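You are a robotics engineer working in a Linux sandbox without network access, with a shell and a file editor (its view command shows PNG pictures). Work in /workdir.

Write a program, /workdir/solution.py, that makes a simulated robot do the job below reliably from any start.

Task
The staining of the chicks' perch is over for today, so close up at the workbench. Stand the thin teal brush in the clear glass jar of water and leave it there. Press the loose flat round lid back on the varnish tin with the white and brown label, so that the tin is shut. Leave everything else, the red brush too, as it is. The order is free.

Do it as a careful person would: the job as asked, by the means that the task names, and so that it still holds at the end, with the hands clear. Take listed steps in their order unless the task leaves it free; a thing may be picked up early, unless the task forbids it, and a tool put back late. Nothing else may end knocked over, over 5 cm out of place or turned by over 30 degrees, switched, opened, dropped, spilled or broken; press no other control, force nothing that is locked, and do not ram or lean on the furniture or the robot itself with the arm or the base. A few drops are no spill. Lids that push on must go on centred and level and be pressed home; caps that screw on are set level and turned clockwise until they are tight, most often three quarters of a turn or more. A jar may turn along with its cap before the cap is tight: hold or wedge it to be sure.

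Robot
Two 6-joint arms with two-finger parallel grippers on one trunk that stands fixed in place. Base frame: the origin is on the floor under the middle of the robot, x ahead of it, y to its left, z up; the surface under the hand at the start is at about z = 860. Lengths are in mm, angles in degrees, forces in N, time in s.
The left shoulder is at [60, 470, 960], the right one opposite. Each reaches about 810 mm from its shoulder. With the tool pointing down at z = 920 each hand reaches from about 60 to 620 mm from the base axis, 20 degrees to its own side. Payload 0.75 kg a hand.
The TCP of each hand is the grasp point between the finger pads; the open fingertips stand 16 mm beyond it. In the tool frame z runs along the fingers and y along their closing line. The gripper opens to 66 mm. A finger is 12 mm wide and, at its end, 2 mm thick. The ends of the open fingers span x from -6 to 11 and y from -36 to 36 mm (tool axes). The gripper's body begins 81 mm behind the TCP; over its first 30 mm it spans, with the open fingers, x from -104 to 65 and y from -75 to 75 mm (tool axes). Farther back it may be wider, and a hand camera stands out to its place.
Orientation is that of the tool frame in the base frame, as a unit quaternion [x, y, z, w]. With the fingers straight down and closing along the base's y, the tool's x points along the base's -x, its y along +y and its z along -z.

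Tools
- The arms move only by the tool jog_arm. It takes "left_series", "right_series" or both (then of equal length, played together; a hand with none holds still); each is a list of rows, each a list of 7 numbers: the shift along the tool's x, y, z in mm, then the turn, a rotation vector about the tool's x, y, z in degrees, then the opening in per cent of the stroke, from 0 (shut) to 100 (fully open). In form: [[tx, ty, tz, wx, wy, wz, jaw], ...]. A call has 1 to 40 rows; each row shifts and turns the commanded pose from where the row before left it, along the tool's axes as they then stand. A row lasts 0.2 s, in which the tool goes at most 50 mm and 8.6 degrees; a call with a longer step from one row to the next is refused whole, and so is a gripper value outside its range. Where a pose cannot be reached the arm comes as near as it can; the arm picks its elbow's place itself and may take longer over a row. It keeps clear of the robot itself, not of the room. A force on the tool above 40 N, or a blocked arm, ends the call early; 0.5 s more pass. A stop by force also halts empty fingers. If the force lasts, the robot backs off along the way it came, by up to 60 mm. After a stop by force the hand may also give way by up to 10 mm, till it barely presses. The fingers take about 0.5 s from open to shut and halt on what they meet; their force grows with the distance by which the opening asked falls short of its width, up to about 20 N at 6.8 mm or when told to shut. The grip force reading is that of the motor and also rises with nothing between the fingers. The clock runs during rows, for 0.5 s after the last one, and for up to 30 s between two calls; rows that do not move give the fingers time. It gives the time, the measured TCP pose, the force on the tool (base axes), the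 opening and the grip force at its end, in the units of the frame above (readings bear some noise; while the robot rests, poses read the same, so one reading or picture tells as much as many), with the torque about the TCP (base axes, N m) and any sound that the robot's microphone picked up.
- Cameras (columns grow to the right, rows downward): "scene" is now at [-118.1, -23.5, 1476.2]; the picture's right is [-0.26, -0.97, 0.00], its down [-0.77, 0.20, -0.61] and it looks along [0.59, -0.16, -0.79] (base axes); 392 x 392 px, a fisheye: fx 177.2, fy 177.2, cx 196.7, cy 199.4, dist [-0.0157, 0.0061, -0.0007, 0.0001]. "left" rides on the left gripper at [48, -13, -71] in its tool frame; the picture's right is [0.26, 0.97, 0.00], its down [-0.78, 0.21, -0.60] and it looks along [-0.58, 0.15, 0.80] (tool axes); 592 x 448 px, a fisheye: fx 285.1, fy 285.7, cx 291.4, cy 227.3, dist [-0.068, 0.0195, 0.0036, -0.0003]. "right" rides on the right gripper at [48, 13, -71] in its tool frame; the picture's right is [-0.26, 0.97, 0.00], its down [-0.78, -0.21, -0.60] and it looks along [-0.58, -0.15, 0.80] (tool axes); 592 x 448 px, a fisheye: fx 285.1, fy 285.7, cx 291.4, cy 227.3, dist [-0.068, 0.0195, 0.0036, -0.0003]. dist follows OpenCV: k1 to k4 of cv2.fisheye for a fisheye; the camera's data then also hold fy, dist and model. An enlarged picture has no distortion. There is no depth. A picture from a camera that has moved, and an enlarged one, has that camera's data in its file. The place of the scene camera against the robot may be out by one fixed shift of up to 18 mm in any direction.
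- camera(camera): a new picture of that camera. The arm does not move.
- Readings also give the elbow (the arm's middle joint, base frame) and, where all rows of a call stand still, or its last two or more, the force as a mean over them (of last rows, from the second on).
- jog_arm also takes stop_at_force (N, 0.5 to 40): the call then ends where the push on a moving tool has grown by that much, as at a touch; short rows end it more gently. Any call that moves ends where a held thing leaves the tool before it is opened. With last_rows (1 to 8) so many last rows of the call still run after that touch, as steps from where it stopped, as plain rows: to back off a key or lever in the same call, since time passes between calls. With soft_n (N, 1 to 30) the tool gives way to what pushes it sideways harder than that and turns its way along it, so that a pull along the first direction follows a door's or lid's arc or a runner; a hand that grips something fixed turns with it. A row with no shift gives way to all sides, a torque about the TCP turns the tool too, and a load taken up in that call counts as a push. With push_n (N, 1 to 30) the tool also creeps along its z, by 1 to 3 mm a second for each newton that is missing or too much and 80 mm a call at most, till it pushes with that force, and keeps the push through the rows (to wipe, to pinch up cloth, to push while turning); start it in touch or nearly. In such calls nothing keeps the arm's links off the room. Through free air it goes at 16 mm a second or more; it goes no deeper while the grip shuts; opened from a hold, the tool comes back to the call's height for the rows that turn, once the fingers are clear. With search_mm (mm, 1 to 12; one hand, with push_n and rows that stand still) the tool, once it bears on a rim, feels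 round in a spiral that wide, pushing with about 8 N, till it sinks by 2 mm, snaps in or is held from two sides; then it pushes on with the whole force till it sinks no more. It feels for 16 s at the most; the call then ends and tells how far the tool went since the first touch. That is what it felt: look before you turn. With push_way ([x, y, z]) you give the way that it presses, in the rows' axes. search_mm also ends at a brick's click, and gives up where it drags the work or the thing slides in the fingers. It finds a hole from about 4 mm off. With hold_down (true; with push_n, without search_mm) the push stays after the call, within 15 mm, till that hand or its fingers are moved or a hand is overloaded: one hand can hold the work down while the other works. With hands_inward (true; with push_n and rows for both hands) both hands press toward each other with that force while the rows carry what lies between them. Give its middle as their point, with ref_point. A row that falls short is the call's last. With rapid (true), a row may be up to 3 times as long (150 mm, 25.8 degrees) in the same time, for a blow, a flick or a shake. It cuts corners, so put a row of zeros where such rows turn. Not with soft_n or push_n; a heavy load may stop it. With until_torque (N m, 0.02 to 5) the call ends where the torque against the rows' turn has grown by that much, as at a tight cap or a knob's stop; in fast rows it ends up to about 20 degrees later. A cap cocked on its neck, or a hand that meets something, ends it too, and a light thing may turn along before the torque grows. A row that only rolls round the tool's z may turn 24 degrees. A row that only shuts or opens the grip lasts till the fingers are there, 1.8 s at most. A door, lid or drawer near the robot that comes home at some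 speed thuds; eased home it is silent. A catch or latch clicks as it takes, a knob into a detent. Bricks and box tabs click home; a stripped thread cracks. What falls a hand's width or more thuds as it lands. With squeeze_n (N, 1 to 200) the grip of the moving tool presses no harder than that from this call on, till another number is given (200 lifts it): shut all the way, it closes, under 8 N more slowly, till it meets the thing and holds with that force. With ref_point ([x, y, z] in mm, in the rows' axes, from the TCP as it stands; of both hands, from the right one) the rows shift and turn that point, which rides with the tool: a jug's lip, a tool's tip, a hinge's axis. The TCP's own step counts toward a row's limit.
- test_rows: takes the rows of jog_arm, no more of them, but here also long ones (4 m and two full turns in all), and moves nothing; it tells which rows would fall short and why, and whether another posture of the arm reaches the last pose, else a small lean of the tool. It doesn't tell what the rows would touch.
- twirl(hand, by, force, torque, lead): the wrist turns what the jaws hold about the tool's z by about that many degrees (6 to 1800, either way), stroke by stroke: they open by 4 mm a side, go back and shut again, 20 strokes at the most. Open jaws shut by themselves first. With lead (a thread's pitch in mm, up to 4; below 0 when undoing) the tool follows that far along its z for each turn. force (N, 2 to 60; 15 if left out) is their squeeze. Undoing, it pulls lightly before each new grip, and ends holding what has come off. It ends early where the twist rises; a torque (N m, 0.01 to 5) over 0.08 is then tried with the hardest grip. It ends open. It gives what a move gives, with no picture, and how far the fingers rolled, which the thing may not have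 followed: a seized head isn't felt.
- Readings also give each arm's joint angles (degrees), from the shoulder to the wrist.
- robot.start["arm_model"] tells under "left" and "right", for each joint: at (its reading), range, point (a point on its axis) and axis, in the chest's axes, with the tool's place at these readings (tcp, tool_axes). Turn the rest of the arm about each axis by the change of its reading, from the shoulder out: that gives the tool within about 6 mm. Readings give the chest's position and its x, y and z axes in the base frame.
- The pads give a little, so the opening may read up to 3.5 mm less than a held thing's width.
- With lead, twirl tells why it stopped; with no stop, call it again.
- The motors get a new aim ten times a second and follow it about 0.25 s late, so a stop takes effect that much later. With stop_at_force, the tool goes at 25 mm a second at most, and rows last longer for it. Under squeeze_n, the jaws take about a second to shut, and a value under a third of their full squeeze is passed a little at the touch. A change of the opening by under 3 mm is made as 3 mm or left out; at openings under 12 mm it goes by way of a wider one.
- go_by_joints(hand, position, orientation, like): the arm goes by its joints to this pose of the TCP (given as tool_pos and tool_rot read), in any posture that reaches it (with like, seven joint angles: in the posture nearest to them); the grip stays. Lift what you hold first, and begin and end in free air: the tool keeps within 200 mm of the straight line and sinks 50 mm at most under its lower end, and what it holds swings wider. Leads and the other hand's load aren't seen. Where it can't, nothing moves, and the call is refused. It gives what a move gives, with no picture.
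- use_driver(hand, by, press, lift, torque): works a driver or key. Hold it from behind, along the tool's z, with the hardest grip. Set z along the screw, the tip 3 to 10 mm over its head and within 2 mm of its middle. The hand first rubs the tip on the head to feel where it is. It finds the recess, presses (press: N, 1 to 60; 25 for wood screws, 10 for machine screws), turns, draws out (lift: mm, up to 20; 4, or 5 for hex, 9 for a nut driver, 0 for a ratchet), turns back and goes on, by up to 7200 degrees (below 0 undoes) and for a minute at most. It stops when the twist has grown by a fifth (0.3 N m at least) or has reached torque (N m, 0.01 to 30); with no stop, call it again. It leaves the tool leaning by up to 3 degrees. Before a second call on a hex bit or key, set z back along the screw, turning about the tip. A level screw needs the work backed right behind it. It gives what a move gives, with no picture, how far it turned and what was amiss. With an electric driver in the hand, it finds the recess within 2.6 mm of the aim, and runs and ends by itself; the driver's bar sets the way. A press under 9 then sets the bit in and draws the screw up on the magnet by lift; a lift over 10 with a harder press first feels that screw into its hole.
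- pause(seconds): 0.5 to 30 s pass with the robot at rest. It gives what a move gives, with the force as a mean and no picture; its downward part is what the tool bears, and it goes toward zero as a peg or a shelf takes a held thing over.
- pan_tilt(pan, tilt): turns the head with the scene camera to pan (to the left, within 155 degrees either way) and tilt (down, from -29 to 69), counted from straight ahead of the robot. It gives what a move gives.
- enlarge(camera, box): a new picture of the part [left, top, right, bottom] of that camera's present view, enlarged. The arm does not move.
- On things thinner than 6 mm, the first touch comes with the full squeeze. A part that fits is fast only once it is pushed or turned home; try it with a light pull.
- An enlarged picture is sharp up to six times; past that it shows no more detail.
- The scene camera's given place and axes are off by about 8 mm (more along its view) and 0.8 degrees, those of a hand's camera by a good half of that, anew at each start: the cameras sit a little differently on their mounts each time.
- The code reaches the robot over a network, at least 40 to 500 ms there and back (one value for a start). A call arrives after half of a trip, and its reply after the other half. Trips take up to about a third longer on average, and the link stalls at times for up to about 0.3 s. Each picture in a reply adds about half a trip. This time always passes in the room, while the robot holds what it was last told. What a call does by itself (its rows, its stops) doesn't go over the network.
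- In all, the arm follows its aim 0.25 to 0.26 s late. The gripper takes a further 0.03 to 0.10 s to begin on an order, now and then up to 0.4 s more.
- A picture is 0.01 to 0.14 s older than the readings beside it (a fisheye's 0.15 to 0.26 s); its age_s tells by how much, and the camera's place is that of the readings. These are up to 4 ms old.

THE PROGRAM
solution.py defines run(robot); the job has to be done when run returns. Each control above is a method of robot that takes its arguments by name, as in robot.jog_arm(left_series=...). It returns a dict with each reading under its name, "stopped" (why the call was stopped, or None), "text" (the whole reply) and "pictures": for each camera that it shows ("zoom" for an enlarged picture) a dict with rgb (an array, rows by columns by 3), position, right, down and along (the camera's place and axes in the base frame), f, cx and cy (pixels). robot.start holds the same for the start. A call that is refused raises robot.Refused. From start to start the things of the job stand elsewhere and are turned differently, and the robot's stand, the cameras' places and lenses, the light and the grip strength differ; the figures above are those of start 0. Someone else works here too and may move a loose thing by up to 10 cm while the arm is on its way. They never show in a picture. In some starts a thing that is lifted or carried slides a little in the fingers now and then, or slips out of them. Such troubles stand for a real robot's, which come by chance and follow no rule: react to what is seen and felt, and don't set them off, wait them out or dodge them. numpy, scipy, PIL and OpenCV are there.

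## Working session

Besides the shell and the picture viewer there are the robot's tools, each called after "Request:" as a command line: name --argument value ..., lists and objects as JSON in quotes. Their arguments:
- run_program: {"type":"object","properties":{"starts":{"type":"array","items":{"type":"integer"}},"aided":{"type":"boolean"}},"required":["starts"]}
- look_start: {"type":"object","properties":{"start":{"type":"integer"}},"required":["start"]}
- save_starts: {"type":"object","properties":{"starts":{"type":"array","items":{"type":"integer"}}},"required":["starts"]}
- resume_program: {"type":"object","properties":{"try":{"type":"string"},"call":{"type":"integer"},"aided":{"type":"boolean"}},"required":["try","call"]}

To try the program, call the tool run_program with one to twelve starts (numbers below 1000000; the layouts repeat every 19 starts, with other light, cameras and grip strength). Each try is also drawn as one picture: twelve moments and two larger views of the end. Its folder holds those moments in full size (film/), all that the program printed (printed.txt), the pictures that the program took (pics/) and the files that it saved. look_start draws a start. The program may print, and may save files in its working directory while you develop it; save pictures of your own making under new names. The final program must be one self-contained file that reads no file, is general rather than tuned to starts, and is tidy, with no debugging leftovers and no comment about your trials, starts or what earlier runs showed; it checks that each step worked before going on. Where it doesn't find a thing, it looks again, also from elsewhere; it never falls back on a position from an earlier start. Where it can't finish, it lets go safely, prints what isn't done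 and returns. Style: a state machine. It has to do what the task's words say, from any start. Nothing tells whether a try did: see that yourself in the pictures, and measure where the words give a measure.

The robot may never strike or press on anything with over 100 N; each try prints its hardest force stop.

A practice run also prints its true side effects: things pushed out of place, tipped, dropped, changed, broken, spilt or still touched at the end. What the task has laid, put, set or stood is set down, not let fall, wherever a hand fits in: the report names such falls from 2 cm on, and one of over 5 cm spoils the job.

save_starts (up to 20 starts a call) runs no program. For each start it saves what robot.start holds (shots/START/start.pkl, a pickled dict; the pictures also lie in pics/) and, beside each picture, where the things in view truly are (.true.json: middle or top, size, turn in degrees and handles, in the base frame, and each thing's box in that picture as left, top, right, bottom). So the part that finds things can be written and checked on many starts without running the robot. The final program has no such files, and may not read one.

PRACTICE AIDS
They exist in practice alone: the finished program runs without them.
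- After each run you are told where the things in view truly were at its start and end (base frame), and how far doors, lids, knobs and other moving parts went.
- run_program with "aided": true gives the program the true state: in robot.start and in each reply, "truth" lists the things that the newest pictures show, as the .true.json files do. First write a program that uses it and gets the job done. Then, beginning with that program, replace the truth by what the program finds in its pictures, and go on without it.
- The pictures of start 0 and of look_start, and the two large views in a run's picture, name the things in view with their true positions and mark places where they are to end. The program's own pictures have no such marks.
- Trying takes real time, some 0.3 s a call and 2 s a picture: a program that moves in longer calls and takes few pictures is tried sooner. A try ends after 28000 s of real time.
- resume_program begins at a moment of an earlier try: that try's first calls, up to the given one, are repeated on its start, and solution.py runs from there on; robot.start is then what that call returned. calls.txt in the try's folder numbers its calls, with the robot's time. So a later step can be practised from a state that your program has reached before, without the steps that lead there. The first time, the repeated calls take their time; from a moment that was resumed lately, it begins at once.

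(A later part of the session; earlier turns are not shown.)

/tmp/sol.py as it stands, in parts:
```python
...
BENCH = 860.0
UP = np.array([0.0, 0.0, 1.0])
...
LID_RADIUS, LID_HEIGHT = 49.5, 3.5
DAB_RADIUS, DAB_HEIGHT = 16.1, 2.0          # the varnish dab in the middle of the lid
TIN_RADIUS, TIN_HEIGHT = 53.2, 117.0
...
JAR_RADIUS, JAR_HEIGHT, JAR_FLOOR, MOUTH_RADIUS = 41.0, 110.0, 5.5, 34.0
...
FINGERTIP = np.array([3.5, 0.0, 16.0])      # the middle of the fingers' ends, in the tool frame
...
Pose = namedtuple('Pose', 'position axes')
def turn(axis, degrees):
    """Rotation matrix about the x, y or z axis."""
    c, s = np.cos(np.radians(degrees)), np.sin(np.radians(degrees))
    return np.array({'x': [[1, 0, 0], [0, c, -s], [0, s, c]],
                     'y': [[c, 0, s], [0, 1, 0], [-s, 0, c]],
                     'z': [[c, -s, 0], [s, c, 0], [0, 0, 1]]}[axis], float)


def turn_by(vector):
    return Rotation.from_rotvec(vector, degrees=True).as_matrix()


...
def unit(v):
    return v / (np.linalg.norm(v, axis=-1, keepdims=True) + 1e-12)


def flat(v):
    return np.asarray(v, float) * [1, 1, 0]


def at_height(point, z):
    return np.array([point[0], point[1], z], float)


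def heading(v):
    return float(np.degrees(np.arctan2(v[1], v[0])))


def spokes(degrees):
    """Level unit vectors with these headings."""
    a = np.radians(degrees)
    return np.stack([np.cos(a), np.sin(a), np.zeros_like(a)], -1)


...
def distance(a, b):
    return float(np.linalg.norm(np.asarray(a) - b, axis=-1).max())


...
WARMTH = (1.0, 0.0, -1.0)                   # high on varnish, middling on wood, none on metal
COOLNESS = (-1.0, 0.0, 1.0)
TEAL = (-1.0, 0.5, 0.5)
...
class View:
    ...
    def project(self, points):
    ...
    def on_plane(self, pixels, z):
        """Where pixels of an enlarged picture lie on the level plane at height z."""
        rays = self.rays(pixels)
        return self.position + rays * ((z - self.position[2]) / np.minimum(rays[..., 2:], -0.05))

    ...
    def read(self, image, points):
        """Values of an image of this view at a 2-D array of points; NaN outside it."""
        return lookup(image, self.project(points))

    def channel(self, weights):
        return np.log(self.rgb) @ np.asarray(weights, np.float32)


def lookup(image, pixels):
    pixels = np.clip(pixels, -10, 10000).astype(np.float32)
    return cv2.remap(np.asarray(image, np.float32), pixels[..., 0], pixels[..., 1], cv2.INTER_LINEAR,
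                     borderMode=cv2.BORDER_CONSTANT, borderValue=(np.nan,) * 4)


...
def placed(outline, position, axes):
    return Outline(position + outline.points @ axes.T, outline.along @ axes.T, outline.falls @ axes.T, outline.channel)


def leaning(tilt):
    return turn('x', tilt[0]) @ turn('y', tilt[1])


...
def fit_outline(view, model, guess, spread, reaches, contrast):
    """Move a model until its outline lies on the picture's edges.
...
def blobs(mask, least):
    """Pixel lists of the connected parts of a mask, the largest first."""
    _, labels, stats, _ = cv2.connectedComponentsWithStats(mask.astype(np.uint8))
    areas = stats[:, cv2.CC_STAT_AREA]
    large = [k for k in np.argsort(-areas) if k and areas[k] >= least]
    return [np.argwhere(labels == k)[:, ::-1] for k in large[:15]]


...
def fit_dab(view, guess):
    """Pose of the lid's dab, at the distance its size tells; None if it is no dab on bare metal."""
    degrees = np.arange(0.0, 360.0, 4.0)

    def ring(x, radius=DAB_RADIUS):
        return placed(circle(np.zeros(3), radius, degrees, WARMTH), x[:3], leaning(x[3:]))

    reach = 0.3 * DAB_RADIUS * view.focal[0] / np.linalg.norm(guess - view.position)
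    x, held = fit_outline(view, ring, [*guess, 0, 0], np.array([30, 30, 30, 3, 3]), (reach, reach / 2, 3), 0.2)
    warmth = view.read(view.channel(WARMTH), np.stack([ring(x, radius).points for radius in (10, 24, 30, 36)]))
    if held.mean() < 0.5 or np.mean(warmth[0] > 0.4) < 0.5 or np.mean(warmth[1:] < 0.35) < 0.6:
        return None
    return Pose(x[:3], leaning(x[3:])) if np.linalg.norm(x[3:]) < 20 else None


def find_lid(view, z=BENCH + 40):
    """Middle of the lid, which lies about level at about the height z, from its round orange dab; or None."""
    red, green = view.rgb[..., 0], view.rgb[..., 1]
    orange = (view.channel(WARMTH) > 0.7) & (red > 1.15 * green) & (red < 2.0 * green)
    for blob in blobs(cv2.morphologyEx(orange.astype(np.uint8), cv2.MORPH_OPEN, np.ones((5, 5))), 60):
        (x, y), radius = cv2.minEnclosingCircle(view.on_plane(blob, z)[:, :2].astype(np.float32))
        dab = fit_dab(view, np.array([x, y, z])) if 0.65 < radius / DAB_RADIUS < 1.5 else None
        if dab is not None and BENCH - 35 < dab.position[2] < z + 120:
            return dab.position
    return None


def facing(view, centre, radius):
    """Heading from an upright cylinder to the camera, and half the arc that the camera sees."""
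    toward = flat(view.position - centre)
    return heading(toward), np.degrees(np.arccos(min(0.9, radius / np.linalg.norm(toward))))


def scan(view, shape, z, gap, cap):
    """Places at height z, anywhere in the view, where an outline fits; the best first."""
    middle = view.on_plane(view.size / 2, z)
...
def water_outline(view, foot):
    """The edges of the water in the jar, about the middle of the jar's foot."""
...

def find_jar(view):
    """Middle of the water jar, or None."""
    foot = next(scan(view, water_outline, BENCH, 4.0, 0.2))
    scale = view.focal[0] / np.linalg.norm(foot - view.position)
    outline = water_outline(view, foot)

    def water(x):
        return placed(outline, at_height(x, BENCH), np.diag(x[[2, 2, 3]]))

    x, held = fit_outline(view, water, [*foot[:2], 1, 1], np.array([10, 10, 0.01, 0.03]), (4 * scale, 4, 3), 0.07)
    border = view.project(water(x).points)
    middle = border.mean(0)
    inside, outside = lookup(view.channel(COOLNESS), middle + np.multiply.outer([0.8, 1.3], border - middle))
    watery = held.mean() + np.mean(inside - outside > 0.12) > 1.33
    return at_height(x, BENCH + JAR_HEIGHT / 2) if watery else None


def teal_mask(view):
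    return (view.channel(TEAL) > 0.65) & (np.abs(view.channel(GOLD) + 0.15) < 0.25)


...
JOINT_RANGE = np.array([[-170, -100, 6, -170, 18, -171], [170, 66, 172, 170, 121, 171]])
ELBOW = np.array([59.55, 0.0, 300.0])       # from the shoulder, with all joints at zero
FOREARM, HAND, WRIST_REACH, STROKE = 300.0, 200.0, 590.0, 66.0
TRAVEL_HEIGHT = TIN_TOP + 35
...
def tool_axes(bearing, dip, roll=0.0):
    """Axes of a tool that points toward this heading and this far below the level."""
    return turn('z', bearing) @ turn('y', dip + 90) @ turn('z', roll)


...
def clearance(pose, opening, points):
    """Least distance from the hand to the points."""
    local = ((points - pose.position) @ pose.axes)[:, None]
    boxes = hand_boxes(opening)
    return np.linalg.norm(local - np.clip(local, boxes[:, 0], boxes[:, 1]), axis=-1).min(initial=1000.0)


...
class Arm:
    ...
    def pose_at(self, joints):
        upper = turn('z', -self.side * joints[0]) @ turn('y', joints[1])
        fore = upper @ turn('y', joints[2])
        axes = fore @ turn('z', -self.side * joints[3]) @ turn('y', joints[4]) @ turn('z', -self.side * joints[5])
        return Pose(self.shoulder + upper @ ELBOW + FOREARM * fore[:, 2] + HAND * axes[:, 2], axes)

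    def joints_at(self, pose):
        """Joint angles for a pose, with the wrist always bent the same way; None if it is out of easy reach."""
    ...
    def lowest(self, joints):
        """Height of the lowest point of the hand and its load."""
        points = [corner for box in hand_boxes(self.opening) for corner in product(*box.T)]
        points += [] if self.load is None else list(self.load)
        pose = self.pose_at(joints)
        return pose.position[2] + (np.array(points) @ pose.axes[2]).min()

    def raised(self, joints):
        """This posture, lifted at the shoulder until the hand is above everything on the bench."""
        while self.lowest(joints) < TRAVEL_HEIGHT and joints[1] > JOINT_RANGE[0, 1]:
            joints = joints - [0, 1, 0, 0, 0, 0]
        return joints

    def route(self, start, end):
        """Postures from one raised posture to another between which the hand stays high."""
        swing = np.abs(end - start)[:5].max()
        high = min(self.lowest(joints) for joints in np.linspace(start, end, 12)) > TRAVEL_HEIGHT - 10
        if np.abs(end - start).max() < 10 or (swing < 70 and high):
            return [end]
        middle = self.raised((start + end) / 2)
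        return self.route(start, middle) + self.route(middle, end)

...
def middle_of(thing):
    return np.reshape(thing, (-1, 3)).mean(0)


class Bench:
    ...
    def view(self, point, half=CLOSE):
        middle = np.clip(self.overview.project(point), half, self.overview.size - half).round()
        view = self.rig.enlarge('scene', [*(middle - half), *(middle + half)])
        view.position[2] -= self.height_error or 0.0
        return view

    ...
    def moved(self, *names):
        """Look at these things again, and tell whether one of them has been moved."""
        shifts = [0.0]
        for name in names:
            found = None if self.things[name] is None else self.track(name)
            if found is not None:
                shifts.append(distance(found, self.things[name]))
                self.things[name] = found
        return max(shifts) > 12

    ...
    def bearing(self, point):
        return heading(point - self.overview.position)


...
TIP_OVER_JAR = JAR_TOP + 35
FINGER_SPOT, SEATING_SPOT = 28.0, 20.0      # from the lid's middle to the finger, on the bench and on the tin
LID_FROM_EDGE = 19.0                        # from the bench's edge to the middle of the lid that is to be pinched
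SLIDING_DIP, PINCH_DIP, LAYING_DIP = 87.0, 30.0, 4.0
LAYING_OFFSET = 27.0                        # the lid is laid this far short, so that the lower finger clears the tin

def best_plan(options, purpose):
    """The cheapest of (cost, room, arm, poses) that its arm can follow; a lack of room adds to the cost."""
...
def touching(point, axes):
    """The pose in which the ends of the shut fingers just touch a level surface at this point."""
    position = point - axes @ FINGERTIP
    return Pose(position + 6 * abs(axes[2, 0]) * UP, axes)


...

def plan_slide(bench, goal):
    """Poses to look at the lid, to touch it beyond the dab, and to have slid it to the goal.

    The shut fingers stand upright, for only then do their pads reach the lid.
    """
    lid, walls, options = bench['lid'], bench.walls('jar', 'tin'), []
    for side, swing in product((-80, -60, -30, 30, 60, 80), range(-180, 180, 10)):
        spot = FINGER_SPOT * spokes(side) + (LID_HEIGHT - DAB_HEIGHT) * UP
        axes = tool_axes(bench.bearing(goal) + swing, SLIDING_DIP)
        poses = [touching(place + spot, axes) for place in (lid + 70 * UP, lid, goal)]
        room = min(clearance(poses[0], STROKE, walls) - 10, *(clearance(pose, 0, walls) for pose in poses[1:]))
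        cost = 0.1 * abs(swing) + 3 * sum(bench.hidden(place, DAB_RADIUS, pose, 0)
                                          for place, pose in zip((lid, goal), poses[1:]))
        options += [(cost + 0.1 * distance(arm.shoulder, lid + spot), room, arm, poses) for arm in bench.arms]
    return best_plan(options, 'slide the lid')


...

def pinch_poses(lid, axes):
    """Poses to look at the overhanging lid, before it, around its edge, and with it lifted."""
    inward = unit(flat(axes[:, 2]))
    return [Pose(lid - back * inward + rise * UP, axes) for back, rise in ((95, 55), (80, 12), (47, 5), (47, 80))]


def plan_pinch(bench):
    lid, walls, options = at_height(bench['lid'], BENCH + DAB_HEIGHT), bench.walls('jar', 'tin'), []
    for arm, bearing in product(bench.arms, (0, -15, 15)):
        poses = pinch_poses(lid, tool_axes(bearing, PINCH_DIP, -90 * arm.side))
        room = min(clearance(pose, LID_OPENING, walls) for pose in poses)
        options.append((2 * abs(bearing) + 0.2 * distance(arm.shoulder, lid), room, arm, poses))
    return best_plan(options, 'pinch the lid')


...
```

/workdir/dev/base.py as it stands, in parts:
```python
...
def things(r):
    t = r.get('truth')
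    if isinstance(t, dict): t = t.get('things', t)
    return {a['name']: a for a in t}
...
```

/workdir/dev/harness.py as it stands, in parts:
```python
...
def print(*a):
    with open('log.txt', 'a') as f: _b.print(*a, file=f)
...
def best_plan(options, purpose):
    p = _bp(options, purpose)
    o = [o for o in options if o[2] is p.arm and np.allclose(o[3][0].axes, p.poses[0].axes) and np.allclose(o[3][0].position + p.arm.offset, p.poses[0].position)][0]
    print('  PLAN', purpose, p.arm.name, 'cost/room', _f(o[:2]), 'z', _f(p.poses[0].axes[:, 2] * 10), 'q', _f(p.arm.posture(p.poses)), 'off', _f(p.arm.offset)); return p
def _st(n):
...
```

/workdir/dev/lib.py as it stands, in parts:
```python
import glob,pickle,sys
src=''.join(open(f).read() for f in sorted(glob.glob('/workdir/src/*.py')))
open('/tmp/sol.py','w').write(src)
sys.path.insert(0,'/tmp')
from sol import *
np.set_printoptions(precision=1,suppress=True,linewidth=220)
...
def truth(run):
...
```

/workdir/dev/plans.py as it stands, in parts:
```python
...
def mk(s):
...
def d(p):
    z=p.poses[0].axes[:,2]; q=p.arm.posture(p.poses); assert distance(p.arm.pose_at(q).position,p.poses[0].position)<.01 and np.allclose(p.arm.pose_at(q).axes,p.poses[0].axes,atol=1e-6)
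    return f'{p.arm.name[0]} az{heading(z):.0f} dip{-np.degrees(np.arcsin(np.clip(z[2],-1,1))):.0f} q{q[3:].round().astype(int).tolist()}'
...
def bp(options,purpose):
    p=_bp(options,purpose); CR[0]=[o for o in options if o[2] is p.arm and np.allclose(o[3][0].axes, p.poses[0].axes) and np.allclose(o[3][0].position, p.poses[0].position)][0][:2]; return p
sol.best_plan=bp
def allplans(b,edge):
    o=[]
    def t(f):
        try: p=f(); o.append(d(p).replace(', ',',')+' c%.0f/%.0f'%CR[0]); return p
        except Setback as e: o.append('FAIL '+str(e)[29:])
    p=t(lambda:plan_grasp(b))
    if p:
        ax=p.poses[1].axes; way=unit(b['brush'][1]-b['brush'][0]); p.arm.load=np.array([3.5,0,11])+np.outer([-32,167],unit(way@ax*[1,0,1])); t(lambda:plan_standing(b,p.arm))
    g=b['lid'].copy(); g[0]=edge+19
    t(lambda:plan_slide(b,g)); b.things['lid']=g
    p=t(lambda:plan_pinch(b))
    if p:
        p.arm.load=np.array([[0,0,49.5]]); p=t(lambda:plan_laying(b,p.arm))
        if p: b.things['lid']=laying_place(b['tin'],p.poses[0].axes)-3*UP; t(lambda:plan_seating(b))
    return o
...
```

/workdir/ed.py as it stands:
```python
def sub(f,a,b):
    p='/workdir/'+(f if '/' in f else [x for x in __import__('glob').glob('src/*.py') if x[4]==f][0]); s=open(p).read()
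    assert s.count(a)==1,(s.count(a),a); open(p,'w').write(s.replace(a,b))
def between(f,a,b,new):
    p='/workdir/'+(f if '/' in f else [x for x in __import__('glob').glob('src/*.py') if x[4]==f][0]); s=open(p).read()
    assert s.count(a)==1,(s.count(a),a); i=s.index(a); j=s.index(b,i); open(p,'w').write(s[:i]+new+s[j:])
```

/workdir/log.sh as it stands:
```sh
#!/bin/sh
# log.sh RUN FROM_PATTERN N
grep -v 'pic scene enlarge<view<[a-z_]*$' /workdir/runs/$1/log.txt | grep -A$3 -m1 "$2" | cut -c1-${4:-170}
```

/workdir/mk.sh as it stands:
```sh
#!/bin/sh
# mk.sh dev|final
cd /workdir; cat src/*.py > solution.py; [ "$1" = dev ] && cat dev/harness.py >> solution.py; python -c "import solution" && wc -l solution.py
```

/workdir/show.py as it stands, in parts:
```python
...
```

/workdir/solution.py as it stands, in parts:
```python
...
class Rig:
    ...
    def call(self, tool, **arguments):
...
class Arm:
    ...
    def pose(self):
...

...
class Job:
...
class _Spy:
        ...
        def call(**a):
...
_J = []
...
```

View /workdir/v/a.png

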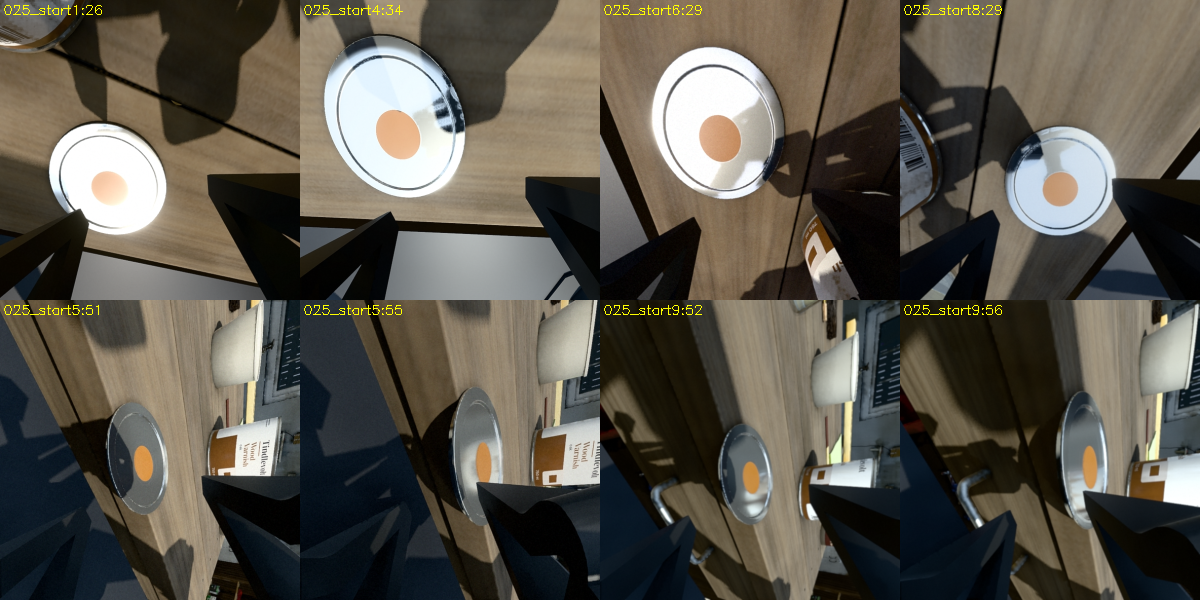

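```bash
cd /workdir && cat > /tmp/t.py <<'E'
import sys; sys.path.insert(0,'/workdir/dev')
from lib import *
for s in range(19):
    T=truth(f'start{s}'); t=np.array(T['wood varnish tin']['centre']); j=np.array(T['water jar']['centre']); l=np.array(T['lid']['centre']); b=T['teal brush']
    print(s,'tin',t[:2].round(),'R %.0f L %.0f'%tuple(np.linalg.norm(t[:2]-[60,y]) for y in(-470,470)),'jar',j[:2].round(),'d %.0f'%np.linalg.norm((j-t)[:2]),'lid',l[:2].round(),'br',np.round(b['centre'][:2]),round(b['yaw']))
E
python /tmp/t.py; sed -n 55,60p runs/025_start5/calls.txt | cut -c1-400; ./log.sh 018_start1 'STATE press' 75 | grep -v 'pic scene\|find_' | cut -c1-190
```

```text
0 tin [ 408. -257.] R 408 L 806 jar [415.  93.] d 350 lid [ 290. -140.] br [302. 244.] -90
1 tin [409.  37.] R 616 L 556 jar [423. 247.] d 210 lid [290. -40.] br [270. 246.] -134
2 tin [ 457. -210.] R 475 L 787 jar [414. 111.] d 324 lid [ 290. -140.] br [256. 140.] 125
3 tin [ 424. -155.] R 481 L 723 jar [414.  99.] d 254 lid [290. -90.] br [276. 167.] 94
4 tin [ 431. -200.] R 459 L 766 jar [408.  15.] d 216 lid [ 290. -140.] br [338. 216.] -169
5 tin [ 492. -177.] R 522 L 778 jar [410. 153.] d 340 lid [290. -90.] br [265. 128.] -112
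6 tin [ 427. -181.] R 467 L 747 jar [371.  32.] d 220 lid [290. -90.] br [441. 191.] 93
7 tin [ 478. -246.] R 474 L 829 jar [459.  30.] d 277 lid [ 340. -140.] br [286. 151.] -88
8 tin [443. -14.] R 596 L 617 jar [399. 130.] d 151 lid [290. -40.] br [344. 323.] -15
9 tin [ 465. -148.] R 517 L 739 jar [500. 150.] d 300 lid [340. -40.] br [386. 232.] 117
10 tin [ 468. -249.] R 464 L 827 jar [419. -13.] d 241 lid [ 290. -190.] br [323. 195.] 1
11 tin [ 485. -208.] R 499 L 800 jar [371.   5.] d 242 lid [ 290. -140.] br [392. 205.] -127
12 tin [ 510. -186.] R 532 L 796 jar [463. 129.] d 318 lid [340. -90.] br [360. 251.] -176
13 tin [ 418. -229.] R 432 L 785 jar [416.   9.] d 238 lid [ 290. -190.] br [318. 194.] 80
14 tin [ 424. -183.] R 464 L 748 jar [410. 200.] d 383 lid [290. -90.] br [334. 332.] -173
15 tin [ 460. -138.] R 520 L 728 jar [456. 123.] d 261 lid [ 340. -140.] br [366.  21.] 167
16 tin [ 496. -229.] R 498 L 824 jar [413.  -6.] d 238 lid [ 290. -140.] br [367. 283.] 99
17 tin [ 517. -257.] R 504 L 859 jar [410. 114.] d 386 lid [ 290. -190.] br [255. -19.] 79
18 tin [ 424. -101.] R 518 L 677 jar [421. 156.] d 257 lid [290. -90.] br [301. 323.] 100
55 61.2 s enlarge
56 61.8 s enlarge
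57 63.4 s jog_arm
58 64.4 s jog_arm
59 65.4 s jog_arm
60 66.4 s jog_arm
STATE press_lid
  PLAN slide the lid right cost/room [89.0, 174.1] z [1.6, 2.3, -9.6] q [53.6, 30.2, 47.1, 0.5, 86.7, 94.2] off [-12.9, -4.0, 0.0]
#78 t76.3 r jog<open<begin  [311.5, -42.6, 978.7] F [0.8, -1.7, -1.2] w 65.9
#79 t77.4 r travel<begin<touch_lid  [306.0, -61.3, 1095.4] F [3.5, 9.1, -4.7] w 65.9 [72, 0, 128, -140, 53, -114] [-140, 54, -114]
#80 t78.8 r travel<begin<touch_lid  [398.3, -102.4, 1123.5] F [-5.7, -13.3, -2.0] w 65.9 [67, 6, 109, -105, 62, -62] [-105, 62, -62]
#81 t80.3 r travel<begin<touch_lid  [434.9, -126.1, 1089.3] F [-7.1, -14.5, -3.5] w 65.9 [63, 14, 88, -70, 70, -10] [-70, 70, -10]
#82 t81.8 r travel<begin<touch_lid  [422.3, -96.5, 1048.9] F [-10.8, -16.7, -6.8] w 65.9 [58, 22, 69, -35, 78, 42] [-35, 78, 42]
#83 t83.2 r travel<begin<touch_lid  [383.7, -26.5, 1054.5] F [-16.2, -19.1, -11.5] w 65.9 [54, 31, 48, 0, 87, 94] [0, 87, 94]
#84 t84.4 r jog<begin<touch_lid  [383.7, -25.9, 1054.7] F [-14.7, -19.6, -10.8] w 65.9
#88 pic right enlarge<look<fix_lid
#90 t87.1 r jog<reach<touch_lid  [391.7, -11.9, 1009.8] F [3.6, 4.1, 6.7] w 0.0
#91 t88.3 r jog<reach<touch_lid  [391.2, -13.2, 1001.6] F [3.7, 5.8, 6.4] w 0.0
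#92 t89.5 r jog<reach<touch_lid  [391.8, -14.2, 1001.3] F [-11.2, -14.3, -5.8] w 0.0
#93 t90.7 r jog<reach<touch_lid  [392.2, -14.4, 1003.4] F [-11.1, -15.6, -5.6] w 0.0
#95 t93.2 r jog<press<touch_lid 3.0 [393.6, -12.7, 996.1] F [-7.5, -10.2, -0.9] w 0.0 lid=[384, 19, 979, -51, 0, 977]
#97 t95.5 r jog<press<press_lid 3.0 [404.8, -2.5, 995.7] F [3.6, 6.6, 21.4] w 0.0 lid=[395, 29, 979, -50, 0, 977]
#99 t97.5 r jog<press<press_lid 3.0 [412.3, 4.4, 995.6] F [5.5, 12.4, 26.2] w 0.0 lid=[403, 36, 979, -50, 0, 976]
#101 t99.4 r jog<press<press_lid 3.0 [414.5, 5.9, 995.6] F [-1.2, 2.0, 17.4] w 0.0 lid=[404, 37, 979, -50, 0, 977]
#103 t101.0 r jog<press<press_lid 3.0 [417.3, 7.3, 995.8] F [-1.4, 5.0, 18.8] w 0.0 lid=[406, 38, 979, -50, 0, 977]
#105 t102.7 r jog<press<press_lid 10.0 [419.2, 8.0, 995.6] F [5.3, 13.0, 26.0] w 0.0 tin=[409, 37, 919, 165, 0] lid=[408, 39, 979, -50, 0, 977]
#107 t104.3 r jog<press<press_lid 12.174375987072755 [419.4, 7.9, 995.7] F [-12.0, -8.1, 9.0] w 0.0 lid=[409, 39, 979, -50, 0, 977]
#109 t106.0 r jog<press<press_lid 12.305214592953929 [419.6, 7.7, 995.5] F [2.8, 11.4, 23.6] w 0.0
#111 t107.6 r jog<press<press_lid 12.8732169864968 [419.8, 7.4, 995.5] F [7.8, 18.8, 27.8] w 0.0 lid=[409, 39, 979, -49, 0, 977]
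#113 t109.3 r jog<press<press_lid 13.645257235315498 [419.9, 7.1, 995.5] F [4.1, 14.3, 23.0] w 0.0
#115 t110.9 r jog<press<press_lid 14.880542995039603 [420.2, 6.8, 995.5] F [9.1, 21.0, 25.5] w 0.0 lid=[409, 38, 979, -49, 0, 977]
#117 t112.5 r jog<press<press_lid 15.767587947876187 [420.1, 6.2, 995.5] F [12.9, 23.8, 26.3] w 0.0 tin=[409, 37, 919, 165, 0] lid=[410, 38, 979, -49, 0, 977]
#119 t114.2 r jog<press<press_lid 17.230041719088856 [420.1, 6.0, 995.4] F [10.5, 23.9, 27.6] w 0.0 lid=[410, 37, 979, -49, 0, 977]
#121 t115.9 r jog<press<press_lid 18.0 [420.2, 5.7, 995.4] F [10.7, 22.3, 29.0] w 0.0 tin=[410, 37, 919, 165, 0]
#123 t117.5 r jog<press<press_lid 18.0 [420.3, 5.1, 995.2] F [11.1, 23.5, 28.9] w 0.0
#125 t119.2 r jog<press<press_lid 18.0 [420.4, 4.8, 995.1] F [7.5, 19.7, 27.3] w 0.0 lid=[410, 37, 979, -50, 0, 977]
#127 t121.0 r jog<press<press_lid 18.0 [420.7, 4.4, 995.3] F [9.3, 22.7, 30.0] w 0.0 lid=[410, 36, 979, -50, 0, 977]
#129 t123.5 r jog<reach<press_lid  [424.0, -4.0, 996.8] F [-18.5, -18.5, -4.9] w 0.0 tin=[410, 36, 918, 165, 0] lid=[410, 36, 979, -50, 0, 978] heard: snap
#130 t125.6 r jog<reach<press_lid  [428.5, 0.4, 1014.6] F [2.3, 3.4, 0.3] w 0.0
```

```bash
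cd /workdir && ./log.sh 025_start5 'STATE take_brush' 110 | grep -v 'pic scene' | cut -c1-185 | grep -v 'find_tin\|find_lid' | head -64
```

```text
STATE take_brush
  PLAN take the brush left cost/room [143.6, 23.4] z [1.3, -0.5, -9.9] q [64.5, 2.7, 104.5, -5.8, 67.0, 134.4] off [0.0, 0.0, 0.0]
#271 t319.1 l travel<begin<take_brush  [237.2, 143.2, 1041.3] F [1.1, -0.5, 5.7] w 66.0 [64, -8, 104, -6, 67, 134] [-6, 67, 134]
#272 t320.3 l travel<begin<take_brush  [239.8, 134.7, 969.9] F [-0.4, 0.2, 5.8] w 66.0 [65, 3, 105, -6, 67, 134] [-6, 67, 134]
#273 t321.8 l jog<begin<take_brush  [239.7, 134.7, 968.2] F [-1.1, 2.6, 2.6] w 66.0
      find_brush [[294.6, 225.2, 865.0], [219.4, 40.9, 865.0]]
      find_jar None
      find_jar None
      find_jar [595.1, -413.6, 915.0]
      find_jar [594.5, -413.4, 915.0]
STATE take_brush
  PLAN take the brush left cost/room [233.3, 247.9] z [0.0, 0.0, -10.0] q [60.3, 8.5, 96.3, -0.0, 75.2, 128.1] off [0.0, 0.0, 0.0]
#280 t326.9 l travel<begin<take_brush  [237.4, 141.5, 1026.4] F [4.5, -7.4, -2.0] w 66.0 [64, -6, 105, -6, 67, 134] [-6, 67, 134]
#281 t328.0 l travel<begin<take_brush  [249.5, 136.8, 1034.5] F [-5.8, 9.4, -6.1] w 66.0 [61, -2, 97, 0, 75, 128] [0, 75, 128]
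#282 t329.2 l travel<begin<take_brush  [253.9, 129.9, 969.3] F [-1.7, 2.1, 2.6] w 66.0 [60, 8, 97, 0, 75, 128] [0, 75, 128]
#283 t330.7 l jog<begin<take_brush  [254.0, 129.8, 967.7] F [-2.2, 3.9, 3.0] w 66.0
      find_brush [[295.9, 224.6, 865.0], [218.4, 41.3, 865.0]]
      find_jar [594.8, -413.6, 915.0]
#287 pic left enlarge<look<take_brush
      find_brush [[316.0, 229.0, 865.0], [231.4, 48.9, 865.0]]
#288 t335.8 l jog<reach<take_brush  [304.1, 195.9, 899.6] F [1.8, -2.5, 6.1] w 26.0
#289 pic left enlarge<look<take_brush
#290 t338.3 l jog<reach<take_brush  [299.5, 199.6, 879.1] F [1.3, -1.6, 6.6] w 26.0
#291 t340.9 l jog<press<take_brush 3.0 [299.3, 199.6, 876.8] F [-2.0, 3.9, 6.1] w 26.4
#292 t342.3 l jog<take_brush<w  [298.5, 200.6, 876.9] F [-1.6, 2.2, -1.0] w 26.0
#293 t344.4 l jog<take_brush<w  [298.4, 200.6, 876.9] F [-0.9, 1.7, 0.1] w 6.4 br=[271, 126, 865, -108, 0, 860]
#294 t347.0 l jog<reach<take_brush  [296.2, 201.2, 915.2] F [0.6, 0.7, -8.7] w 6.4 br=[267, 126, 903, -108, 2, 897]
STATE stand_brush
stand_brush: there is no room or reach to stand the brush in the jar
STATE recover
#295 t348.4 l travel<let_go<recover  [293.8, 203.9, 1022.6] F [4.9, -5.9, -1.5] w 6.4 [49, -10, 110, 0, 64, 116] [0, 64, 116] br=[266, 126, 1023, -110, 11, 1003]
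#296 t349.7 l travel<let_go<recover  [296.1, 200.8, 923.8] F [-8.3, 8.5, -2.4] w 6.4 [49, 6, 110, 0, 65, 117] [0, 65, 116] br=[267, 125, 911, -109, 6, 905]
#297 t352.6 l jog<reach<let_go  [299.7, 198.1, 879.9] F [0.0, -0.9, 5.9] w 6.4 br=[272, 123, 868, -108, 6, 862]
#298 t354.4 l jog<open<let_go  [299.6, 198.1, 879.0] F [1.8, -1.2, 5.5] w 26.4 br=[271, 124, 865, -108, 0, 860]
#299 t356.8 l jog<reach<let_go  [296.1, 202.5, 913.0] F [0.7, -0.3, -8.6] w 26.4
#300 t358.4 l jog<reach<let_go  [297.6, 199.7, 926.0] F [2.6, 0.2, -8.3] w 26.4
#301 t360.9 l jog<let_go<recover  [297.5, 199.7, 966.1] F [1.2, -1.2, -8.7] w 26.4
#302 t362.1 l travel<park<recover  [294.2, 203.9, 1023.2] F [8.4, -8.4, 1.0] w 26.4 [49, -6, 105, 0, 72, 116] [0, 72, 117]
#303 t364.6 l travel<park<recover  [304.2, 469.0, 1151.1] F [1.7, -1.5, -7.1] w 26.4 [0, -18, 91, 0, 109, 0] [0, 109, 0]
#304 t366.4 l jog<open<park  [303.0, 469.5, 1152.6] F [4.5, -1.5, -1.3] w 66.0
STATE survey
      find_jar None
      find_jar [402.6, 158.9, 915.0]
      find_jar [402.4, 158.6, 915.0]
      brush_in_jar 0.0
      find_brush [[294.2, 222.6, 865.0], [231.7, 33.6, 865.0]]
STATE take_brush
  PLAN take the brush left cost/room [143.6, 21.3] z [1.3, -0.4, -9.9] q [61.6, 4.8, 101.9, -5.9, 67.6, 135.3] off [16.5, 6.0, 0.0]
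#312 t373.2 l travel<begin<take_brush  [259.3, 143.6, 1043.7] F [0.9, 0.0, 6.9] w 66.0 [61, -6, 102, -6, 68, 135] [-6, 68, 135]
#313 t374.4 l travel<begin<take_brush  [262.9, 135.1, 970.0] F [0.0, -1.7, 6.4] w 66.0 [62, 5, 102, -6, 68, 135] [-6, 68, 135]
#314 t375.8 l jog<begin<take_brush  [262.7, 135.3, 968.4] F [0.7, -1.4, 6.4] w 66.0
      find_brush [[296.0, 222.1, 865.0], [230.5, 34.2, 865.0]]
      find_jar None
      find_jar None
      find_jar [595.8, -414.1, 915.0]
      find_jar [595.5, -414.1, 915.0]
STATE take_brush
  PLAN take the brush left cost/room [233.5, 241.5] z [0.0, 0.0, -10.0] q [57.4, 10.5, 93.5, -0.0, 75.9, 128.2] off [16.5, 6.0, 0.0]
#321 t381.0 l travel<begin<take_brush  [259.5, 141.6, 1028.1] F [3.4, -6.1, -3.7] w 66.0 [62, -4, 102, -6, 67, 135] [-6, 68, 135]
#322 t382.2 l travel<begin<take_brush  [273.0, 136.9, 1029.3] F [-7.5, 9.4, -5.6] w 66.0 [58, 2, 94, 0, 75, 128] [0, 76, 128]
#323 t383.4 l travel<begin<take_brush  [276.3, 131.0, 968.1] F [-6.3, 8.8, -2.6] w 66.0 [58, 11, 94, 0, 76, 128] [0, 76, 128]
#324 t384.8 l jog<begin<take_brush  [276.7, 131.1, 966.8] F [-6.8, 9.6, -3.1] w 66.0
      find_brush [[294.1, 222.3, 865.0], [231.7, 33.3, 865.0]]
      find_jar [594.3, -413.2, 915.0]
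```

```bash
cd /workdir && grep -n -B1 'find_jar' runs/025_start5/log.txt | grep -A1 '#27[0-9]\|#30[0-9]\|#31[01]' | cut -c1-120; python show.py 4 300 025_start5:275,277,278,308
```

```text
444-#275 pic scene enlarge<view<track
445:      find_jar None
446-#276 pic scene enlarge<view<sweep
447:      find_jar None
448-#277 pic scene enlarge<view<sweep
449:      find_jar [595.1, -413.6, 915.0]
450-#278 pic scene enlarge<view<search
451:      find_jar [594.5, -413.4, 915.0]
--
491-#306 pic scene enlarge<view<track
492:      find_jar None
493-#307 pic scene enlarge<view<sweep
494:      find_jar [402.6, 158.9, 915.0]
495-#308 pic scene enlarge<view<search
496:      find_jar [402.4, 158.6, 915.0]
```

View /workdir/v/a.png

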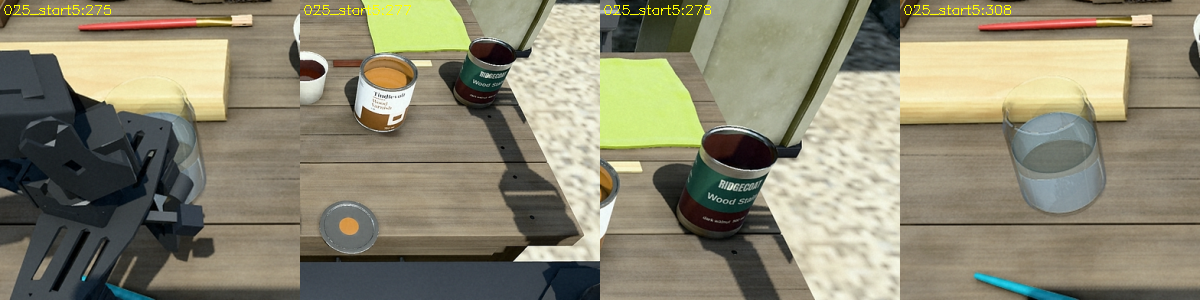

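```bash
cd /workdir && cat > dev/x3.py <<'E'

def run(robot):
    J = Job(_Spy(robot)); _J.append(J); arm = J.arms[1]
    J.rig.call('pause', seconds=0.5); ax = arm.pose.axes
    for sh, n in (([0,0,-3],10), ([5,0,0],10), ([5,0,-1],10)):
        r = robot.test_rows(right_series=[[*map(float, np.array(sh) @ ax), 0, 0, 0, 60]] * n)
        _b.print(sh, r['text'][:420])
E
./mk.sh dev && cat dev/x3.py >> solution.py
```

```text
1275 solution.py
```

Request:
resume_program --try "025_start5" --call 54 --aided true

```text
start 5: the program ran to its end; ended at 63 s after 4 calls; force stops 0; side effects: none; picture: runs/027_start5/film.png
truly, at the start (base frame, mm): teal brush middle [265.0, 128.0, 865.0], turned -112.0 degrees; water jar middle [410.0, 153.0, 915.0], turned 66.0 degrees; wood varnish tin middle [492.0, -177.0, 918.0], turned -78.0 degrees; lid middle [290.0, -90.0, 862.0], turned -90.0 degrees; short perch rail middle [535.0, 410.0, 879.0], turned -89.0 degrees; open stain tin middle [550.0, -390.0, 918.0], turned -90.0 degrees; stain cup middle [560.0, -20.0, 896.0], turned -90.0 degrees
truly, at the end (base frame, mm): teal brush middle [265.0, 128.0, 865.0], turned -112.0 degrees; water jar middle [410.0, 153.0, 915.0], turned 66.0 degrees; wood varnish tin middle [492.0, -177.0, 918.0], turned -78.0 degrees; lid middle [228.0, -91.0, 862.0], turned -90.0 degrees; right bench drawer middle [416.0, -140.0, 730.0], slid to 0.0 (shut 0.0, open 330.0); short perch rail middle [535.0, 410.0, 879.0], turned -89.0 degrees; stain cup middle [560.0, -20.0, 896.0], turned -90.0 degrees
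truly, parts that move: right bench drawer slides from 0 (shut) to 330 (open) mm: 0 at the start, 0 to 0 on the way, 0 at the end
[0, 0, -3] right hand would fall short: row 3, 5, 9 (row 3: the arm would meet the robot's body; short by 3.0 mm and 0.0 degrees; no clear posture reaches the last pose from here)
[5, 0, 0] every row is in reach
[5, 0, -1] right hand would fall short: row 3, 4, 5, 6, 7, 8, 9, 10 (row 3: the arm would meet the robot's body; short by 5.0 mm and 0.0 degrees; no clear posture reaches the last pose from here; it does with the tool turned by [0.0, 15.0, 0.0] degrees about the base axes)
```

```bash
cd /workdir
cat > /tmp/e.py <<'E'
import sys; sys.path.insert(0,'/workdir')
from ed import *
between('c','    warmth = view.read(view.channel(WARMTH)','def facing','''    warmth = view.read(view.channel(WARMTH), np.stack([ring(x, radius).points for radius in (10, 24, 30, 36)]))
    if held.mean() < 0.5 or np.mean(warmth[0] > np.maximum(warmth[1], 0) + 0.2) < 0.5 or np.mean(warmth[1:] < 0.35) < 0.6:
        return None
    return Pose(x[:3], leaning(x[3:])) if np.linalg.norm(x[3:]) < 20 else None


def find_dab(view, z, doubt):
    """Pose of the round orange dab on the lid, which lies about level within doubt of the height z; or None."""
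    warmth, redness = view.channel(WARMTH), view.rgb[..., 0] / view.rgb[..., 1]
    for least in (0.7, 0.4, 0.2):           # glare makes the dab pale
        orange = ((warmth > least) & (redness > 1 + 0.2 * least) & (redness < 2.0)).astype(np.uint8)
        for blob in blobs(cv2.morphologyEx(orange, cv2.MORPH_OPEN, np.ones((5, 5))), 60):
            (x, y), radius = cv2.minEnclosingCircle(view.on_plane(blob, z)[:, :2].astype(np.float32))
            dab = fit_dab(view, np.array([x, y, z])) if 0.65 < radius / DAB_RADIUS < 1.5 else None
            if dab is not None and abs(dab.position[2] - z) < doubt:
                return dab
    return None


def find_lid(view):
    """Middle of the lid, on the bench or on the tin, or None."""
    dab = find_dab(view, BENCH + TIN_HEIGHT / 2, TIN_HEIGHT / 2 + 40)
    return None if dab is None else dab.position


''')
sub('c',"(reach, reach / 2, 3), 0.2)","(reach, reach / 2, 3), 0.12)")
between('c','def find_jar','def teal_mask','''def fit_water(view, foot):
    """Middle of the jar, if there is pale blue water at about this place; else None."""
    scale = view.focal[0] / np.linalg.norm(foot - view.position)
    outline = water_outline(view, foot)

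    def water(x):
        return placed(outline, at_height(x, BENCH), np.diag(x[[2, 2, 3]]))

    x, held = fit_outline(view, water, [*foot[:2], 1, 1], np.array([10, 10, 0.01, 0.03]), (4 * scale, 4, 3), 0.07)
    border = view.project(water(x).points)
    middle = border.mean(0)
    inside, outside = np.log(lookup(view.rgb, middle + np.multiply.outer([0.8, 1.3], border - middle)))
    watery = ((inside - outside) @ COOLNESS > 0.12) & (inside @ TEAL < 0.4)
    return at_height(x, BENCH + JAR_HEIGHT / 2) if held.mean() + watery.mean() > 1.33 else None


def find_jar(view):
    """Middle of the water jar, or None."""
    fits = (fit_water(view, foot) for foot in islice(scan(view, water_outline, BENCH, 4.0, 0.2), 3))
    return next((jar for jar in fits if jar is not None), None)


''')
between('d','    def raised','    def route','''    def raised(self, joints):
        """This posture, lifted straight up or else at the shoulder, until the hand is above the things."""
        while self.lowest(joints) < TRAVEL_HEIGHT and joints[1] > JOINT_RANGE[0, 1]:
            position, axes = self.pose_at(joints)
            higher = self.joints_at(Pose(position + 6 * UP, axes))
            straight = higher is not None and np.abs(higher - joints).max() < 10
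            joints = higher if straight else joints - [0, 1, 0, 0, 0, 0]
        return joints

''')
sub('d','300.0, 200.0, 590.0, 66.0','300.0, 200.0, 595.0, 66.0')
sub('e','''            if found is not None:
                shifts''','''            if found is not None and distance(middle_of(found), middle_of(self.things[name])) < 150:
                shifts''')
between('f','def plan_slide','def pinch_poses','''def looking(arm, point, axes):
    """A pose about these axes from which the hand sees a point between its fingers; it leans out to a far one."""
    outward = flat(point - arm.shoulder)
    axes = turn_by(np.clip((np.linalg.norm(outward) - 440) / 6, 0, 25) * unit(np.cross(outward, UP))) @ axes
    return Pose(point + axes @ [35, 0, -90], axes)


def plan_slide(bench, goal, spots):
    """Poses to look at the lid, to touch it at one of these spots, and to have slid it to the goal.

    The shut fingers stand as upright as they can, for only then do they take the lid along.
    """
    lid, walls, options = bench['lid'], bench.walls('jar', 'tin'), []
    walls = walls[walls[:, 2] > lid[2]]
    for spot, swing, cant in product(spots, range(-180, 180, 15), (0, -7, 7, -14, 14)):
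        axes = tool_axes(bench.bearing(goal) + swing, SLIDING_DIP) @ turn('x', cant)
        start, end = (touching(place + spot + (LID_HEIGHT - DAB_HEIGHT) * UP, axes) for place in (lid, goal))
        room = min(clearance(start, 0, walls), clearance(end, 0, walls))
        hidden = bench.hidden(lid, DAB_RADIUS, start, 0) + bench.hidden(goal, DAB_RADIUS, end, 0)
        for arm in bench.arms:
            look = looking(arm, lid, axes)
            cost = 0.1 * abs(swing) + 0.5 * cant ** 2 + 3 * hidden + 0.1 * distance(arm.shoulder, end.position)
            options.append((cost, min(room, clearance(look, STROKE, walls) - 10), arm, [look, start, end]))
    return best_plan(options, 'slide the lid')


def plan_slide_out(bench, goal):
    """The finger bears beyond the lid's middle, where the bench still carries it."""
    return plan_slide(bench, goal, FINGER_SPOT * spokes(np.array([-80, -60, -30, 30, 60, 80])))


def plan_seating(bench):
    """The finger bears over the tin, but behind the lid's middle, lest the leading edge catch in the opening."""
    goal = at_height(bench['tin'], bench['lid'][2])
    way = goal - bench['lid']
    sides = (115,) if np.linalg.norm(way) > 18 else (115, 145, 175) if np.linalg.norm(way) > 3 else (60, 90, 120, 150)
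    return plan_slide(bench, goal, SEATING_SPOT * spokes(heading(way) + np.outer([-1, 1], sides).ravel()))


''')
sub('f','28.0, 20.0      #','28.0, 24.0      #')
between('f','    return [Pose(lid - back * inward','def plan_pinch','''    return [Pose(at_height(lid - back * inward, max(lid[2] + rise, PINCH_FLOOR)), axes)
            for back, rise in ((95, 55), (80, 12), (47, 5), (47, 80))]


''')
sub('f','LAYING_OFFSET = 27.0 ','PINCH_FLOOR = BENCH + 7                     # any lower, the pinching hand would meet the robot\'s own body\nLAYING_OFFSET = 27.0 ')
sub('f',"0.2 * distance(arm.shoulder, lid), room","0.5 * distance(arm.shoulder, bench['tin']), room")
E
python /tmp/e.py; sed -i 's/plan_slide(b,g)/plan_slide_out(b,g)/' dev/plans.py; time python dev/plans.py | cut -d'|' -f3-
```

```text
 r az8 dip87 q[-3,68,54] c50/25 | r az0 dip30 q[-58,79,-132] c205/175 | r az10 dip4 q[-115,65,-127] c4/308 | r az-86 dip87 q[-2,96,125] c49/990
 r az79 dip80 q[4,65,-74] c96/26 | l az0 dip30 q[-58,87,-154] c279/159 | l az-40 dip4 q[-149,46,-111] c4/38 | l az-40 dip76 q[-4,88,121] c158/990
 r az23 dip87 q[-2,67,38] c75/26 | r az0 dip30 q[-58,79,-132] c238/203 | r az20 dip4 q[-140,52,-115] c0/287 | r az-53 dip87 q[-3,100,120] c54/990
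 r az23 dip86 q[-2,70,49] c55/10 | r az0 dip30 q[-58,80,-137] c242/170 | r az20 dip4 q[-125,58,-123] c4/229 | r az-22 dip87 q[-3,100,123] c57/990
 r az23 dip87 q[-2,67,38] c75/11 | r az0 dip30 q[-58,79,-132] c230/176 | r az20 dip4 q[-132,55,-119] c0/188 | r az-80 dip87 q[-3,101,122] c52/990
 r az-47 dip87 q[-3,79,125] c139/67 | r az0 dip30 q[-58,80,-137] c262/241 | r az20 dip4 q[-141,50,-115] c4/285 | r az16 dip81 q[-4,93,117] c61/990
 r az23 dip86 q[-2,70,49] c55/18 | r az0 dip30 q[-58,80,-137] c235/156 | r az20 dip4 q[-128,57,-121] c1/183 | r az-74 dip87 q[-3,102,123] c54/990
 r az25 dip87 q[-1,68,28] c61/29 | r az0 dip30 q[-63,74,-134] c238/188 | r az20 dip4 q[-154,48,-107] c3/249 | r az-58 dip87 q[-3,100,117] c53/990
 r az79 dip80 q[4,65,-74] c96/24 | r az0 dip30 q[-58,82,-143] c298/182 | r az40 dip4 q[-152,43,-110] c1/135 | r az68 dip56 q[15,51,25] c158/990
 r az51 dip75 q[-3,56,38] c62/18 | r az0 dip30 q[-62,77,-145] c260/177 | r az30 dip4 q[-155,47,-106] c4/292 | r az18 dip82 q[-3,94,119] c56/990
 r az16 dip87 q[-2,66,41] c50/19 | r az0 dip30 q[-56,79,-128] c233/211 | r az20 dip4 q[-152,48,-108] c3/206 | r az-83 dip87 q[-3,101,118] c51/990
 r az23 dip87 q[-2,67,38] c75/44 | r az0 dip30 q[-58,79,-132] c251/169 | r az20 dip4 q[-146,49,-112] c1/164 | r az-0 dip85 q[-3,96,117] c57/990
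 r az20 dip85 q[-3,74,118] c133/32 | r az0 dip30 q[-63,75,-139] c267/214 | r az20 dip4 q[-146,48,-113] c3/280 | r az17 dip80 q[-4,91,115] c62/990
 r az16 dip87 q[-2,66,41] c50/9 | r az0 dip30 q[-56,79,-128] c217/159 | r az20 dip4 q[-134,54,-119] c3/215 | r az-83 dip87 q[-3,98,124] c48/990
 r az23 dip86 q[-2,70,49] c55/19 | r az0 dip30 q[-58,80,-137] c233/179 | r az20 dip4 q[-128,57,-121] c1/356 | r az-79 dip87 q[-3,102,123] c53/990
 r az25 dip87 q[-1,68,28] c61/9 | r az0 dip30 q[-63,74,-134] c261/148 | r az30 dip4 q[-152,47,-109] c4/247 | r az20 dip82 q[-3,94,119] c57/990
 r az23 dip87 q[-2,67,38] c75/59 | r az0 dip30 q[-58,79,-132] c250/197 | r az20 dip4 q[-153,48,-108] c1/182 | r az-4 dip85 q[-3,96,116] c56/990
 r az16 dip87 q[-2,66,41] c50/64 | r az0 dip30 q[-56,79,-128] c253/261 | r az20 dip4 q[-165,46,-100] c2/321 | r az-3 dip84 q[-3,95,113] c56/990
 r az23 dip86 q[-2,70,49] c55/9 | r az0 dip30 q[-58,80,-137] c260/162 | r az30 dip4 q[-138,51,-117] c1/243 | r az26 dip82 q[-3,94,122] c59/990
real	0m30.371s
user	0m30.370s
sys	0m0.139s
```

```bash
cd /workdir && sed -i 's/np.allclose(o\[3\]\[0\].position, p.poses\[0\].position)/np.allclose(o[3][1].position, p.poses[1].position)/; s/z=p.poses\[0\].axes\[:,2\]; q=p.arm.posture(p.poses);/z=p.poses[1].axes[:,2]; q=p.arm.posture(p.poses);/' dev/plans.py; sed -i 's/np.allclose(o\[3\]\[0\].position + p.arm.offset, p.poses\[0\].position)/np.allclose(o[3][1].position + p.arm.offset, p.poses[1].position)/; s/p.poses\[0\].axes\[:, 2\] \* 10/p.poses[1].axes[2] * 57.3/' dev/harness.py; cat > /tmp/t.py <<'E'
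import sys; sys.path.insert(0,'/workdir/dev')
from plans import *
for s in (0,1,5,8):
    b=mk(s); o=allplans(b,b['lid'][0]-80); p=plan_seating(b); sp=p.poses[1].position+p.poses[1].axes@FINGERTIP-b['lid']
    print(s,o[2],o[-1],'spot',sp,heading(sp)-b.bearing(b['tin']),p.poses[1].axes[2]*57.3,b.hidden(b['lid'],16,p.poses[1],0), b['lid'], b['tin'])
E
python /tmp/t.py; python show.py 4 300 018_start0:161 018_start1:98 018_start2:101 018_start3:99 2>&1 | tail -1; for s in 0 2 3; do grep -B2 -m2 'press<press_lid' runs/018_start$s/log.txt | grep -o '^#[0-9]*' | tr '\n' ' '; done
```

```text
0 r az8 dip87 q[-3,68,54] c50/25 r az-86 dip87 q[-2,96,125] c49/990 spot [ -6.2 -23.2   1.8] -78.61219738204342 [ -3.    0.  -57.2] 0.5891732449148854 [ 381.4 -261.7  979. ] [ 408. -257.  918.]
1 r az128 dip87 q[4,65,-74] c63/17 l az64 dip87 q[-4,88,121] c63/990 spot [ 6.2 23.2  1.8] 70.92222873271228 [ -3.    0.  -57.2] 0.26828150198342193 [388.3  54.4 979. ] [409.  37. 918.]
5 r az-60 dip87 q[-3,79,125] c54/47 r az-76 dip87 q[-4,93,117] c61/990 spot [ -2.1 -23.9   1.8] -78.61561262750487 [ -3.    0.  -57.2] 0.5894791672005422 [ 466.6 -186.2  979. ] [ 492. -177.  918.]
8 r az128 dip87 q[4,65,-74] c63/15 r az92 dip76 q[15,51,25] c158/990 spot [  6.2 -23.2   1.8] -73.54978370906649 [ -3.   13.8 -55.5] 0.0 [422.3 -31.4 979. ] [443. -14. 918.]
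IndexError: list index out of range
#165 #167 #97 #99 #93 #95 
```

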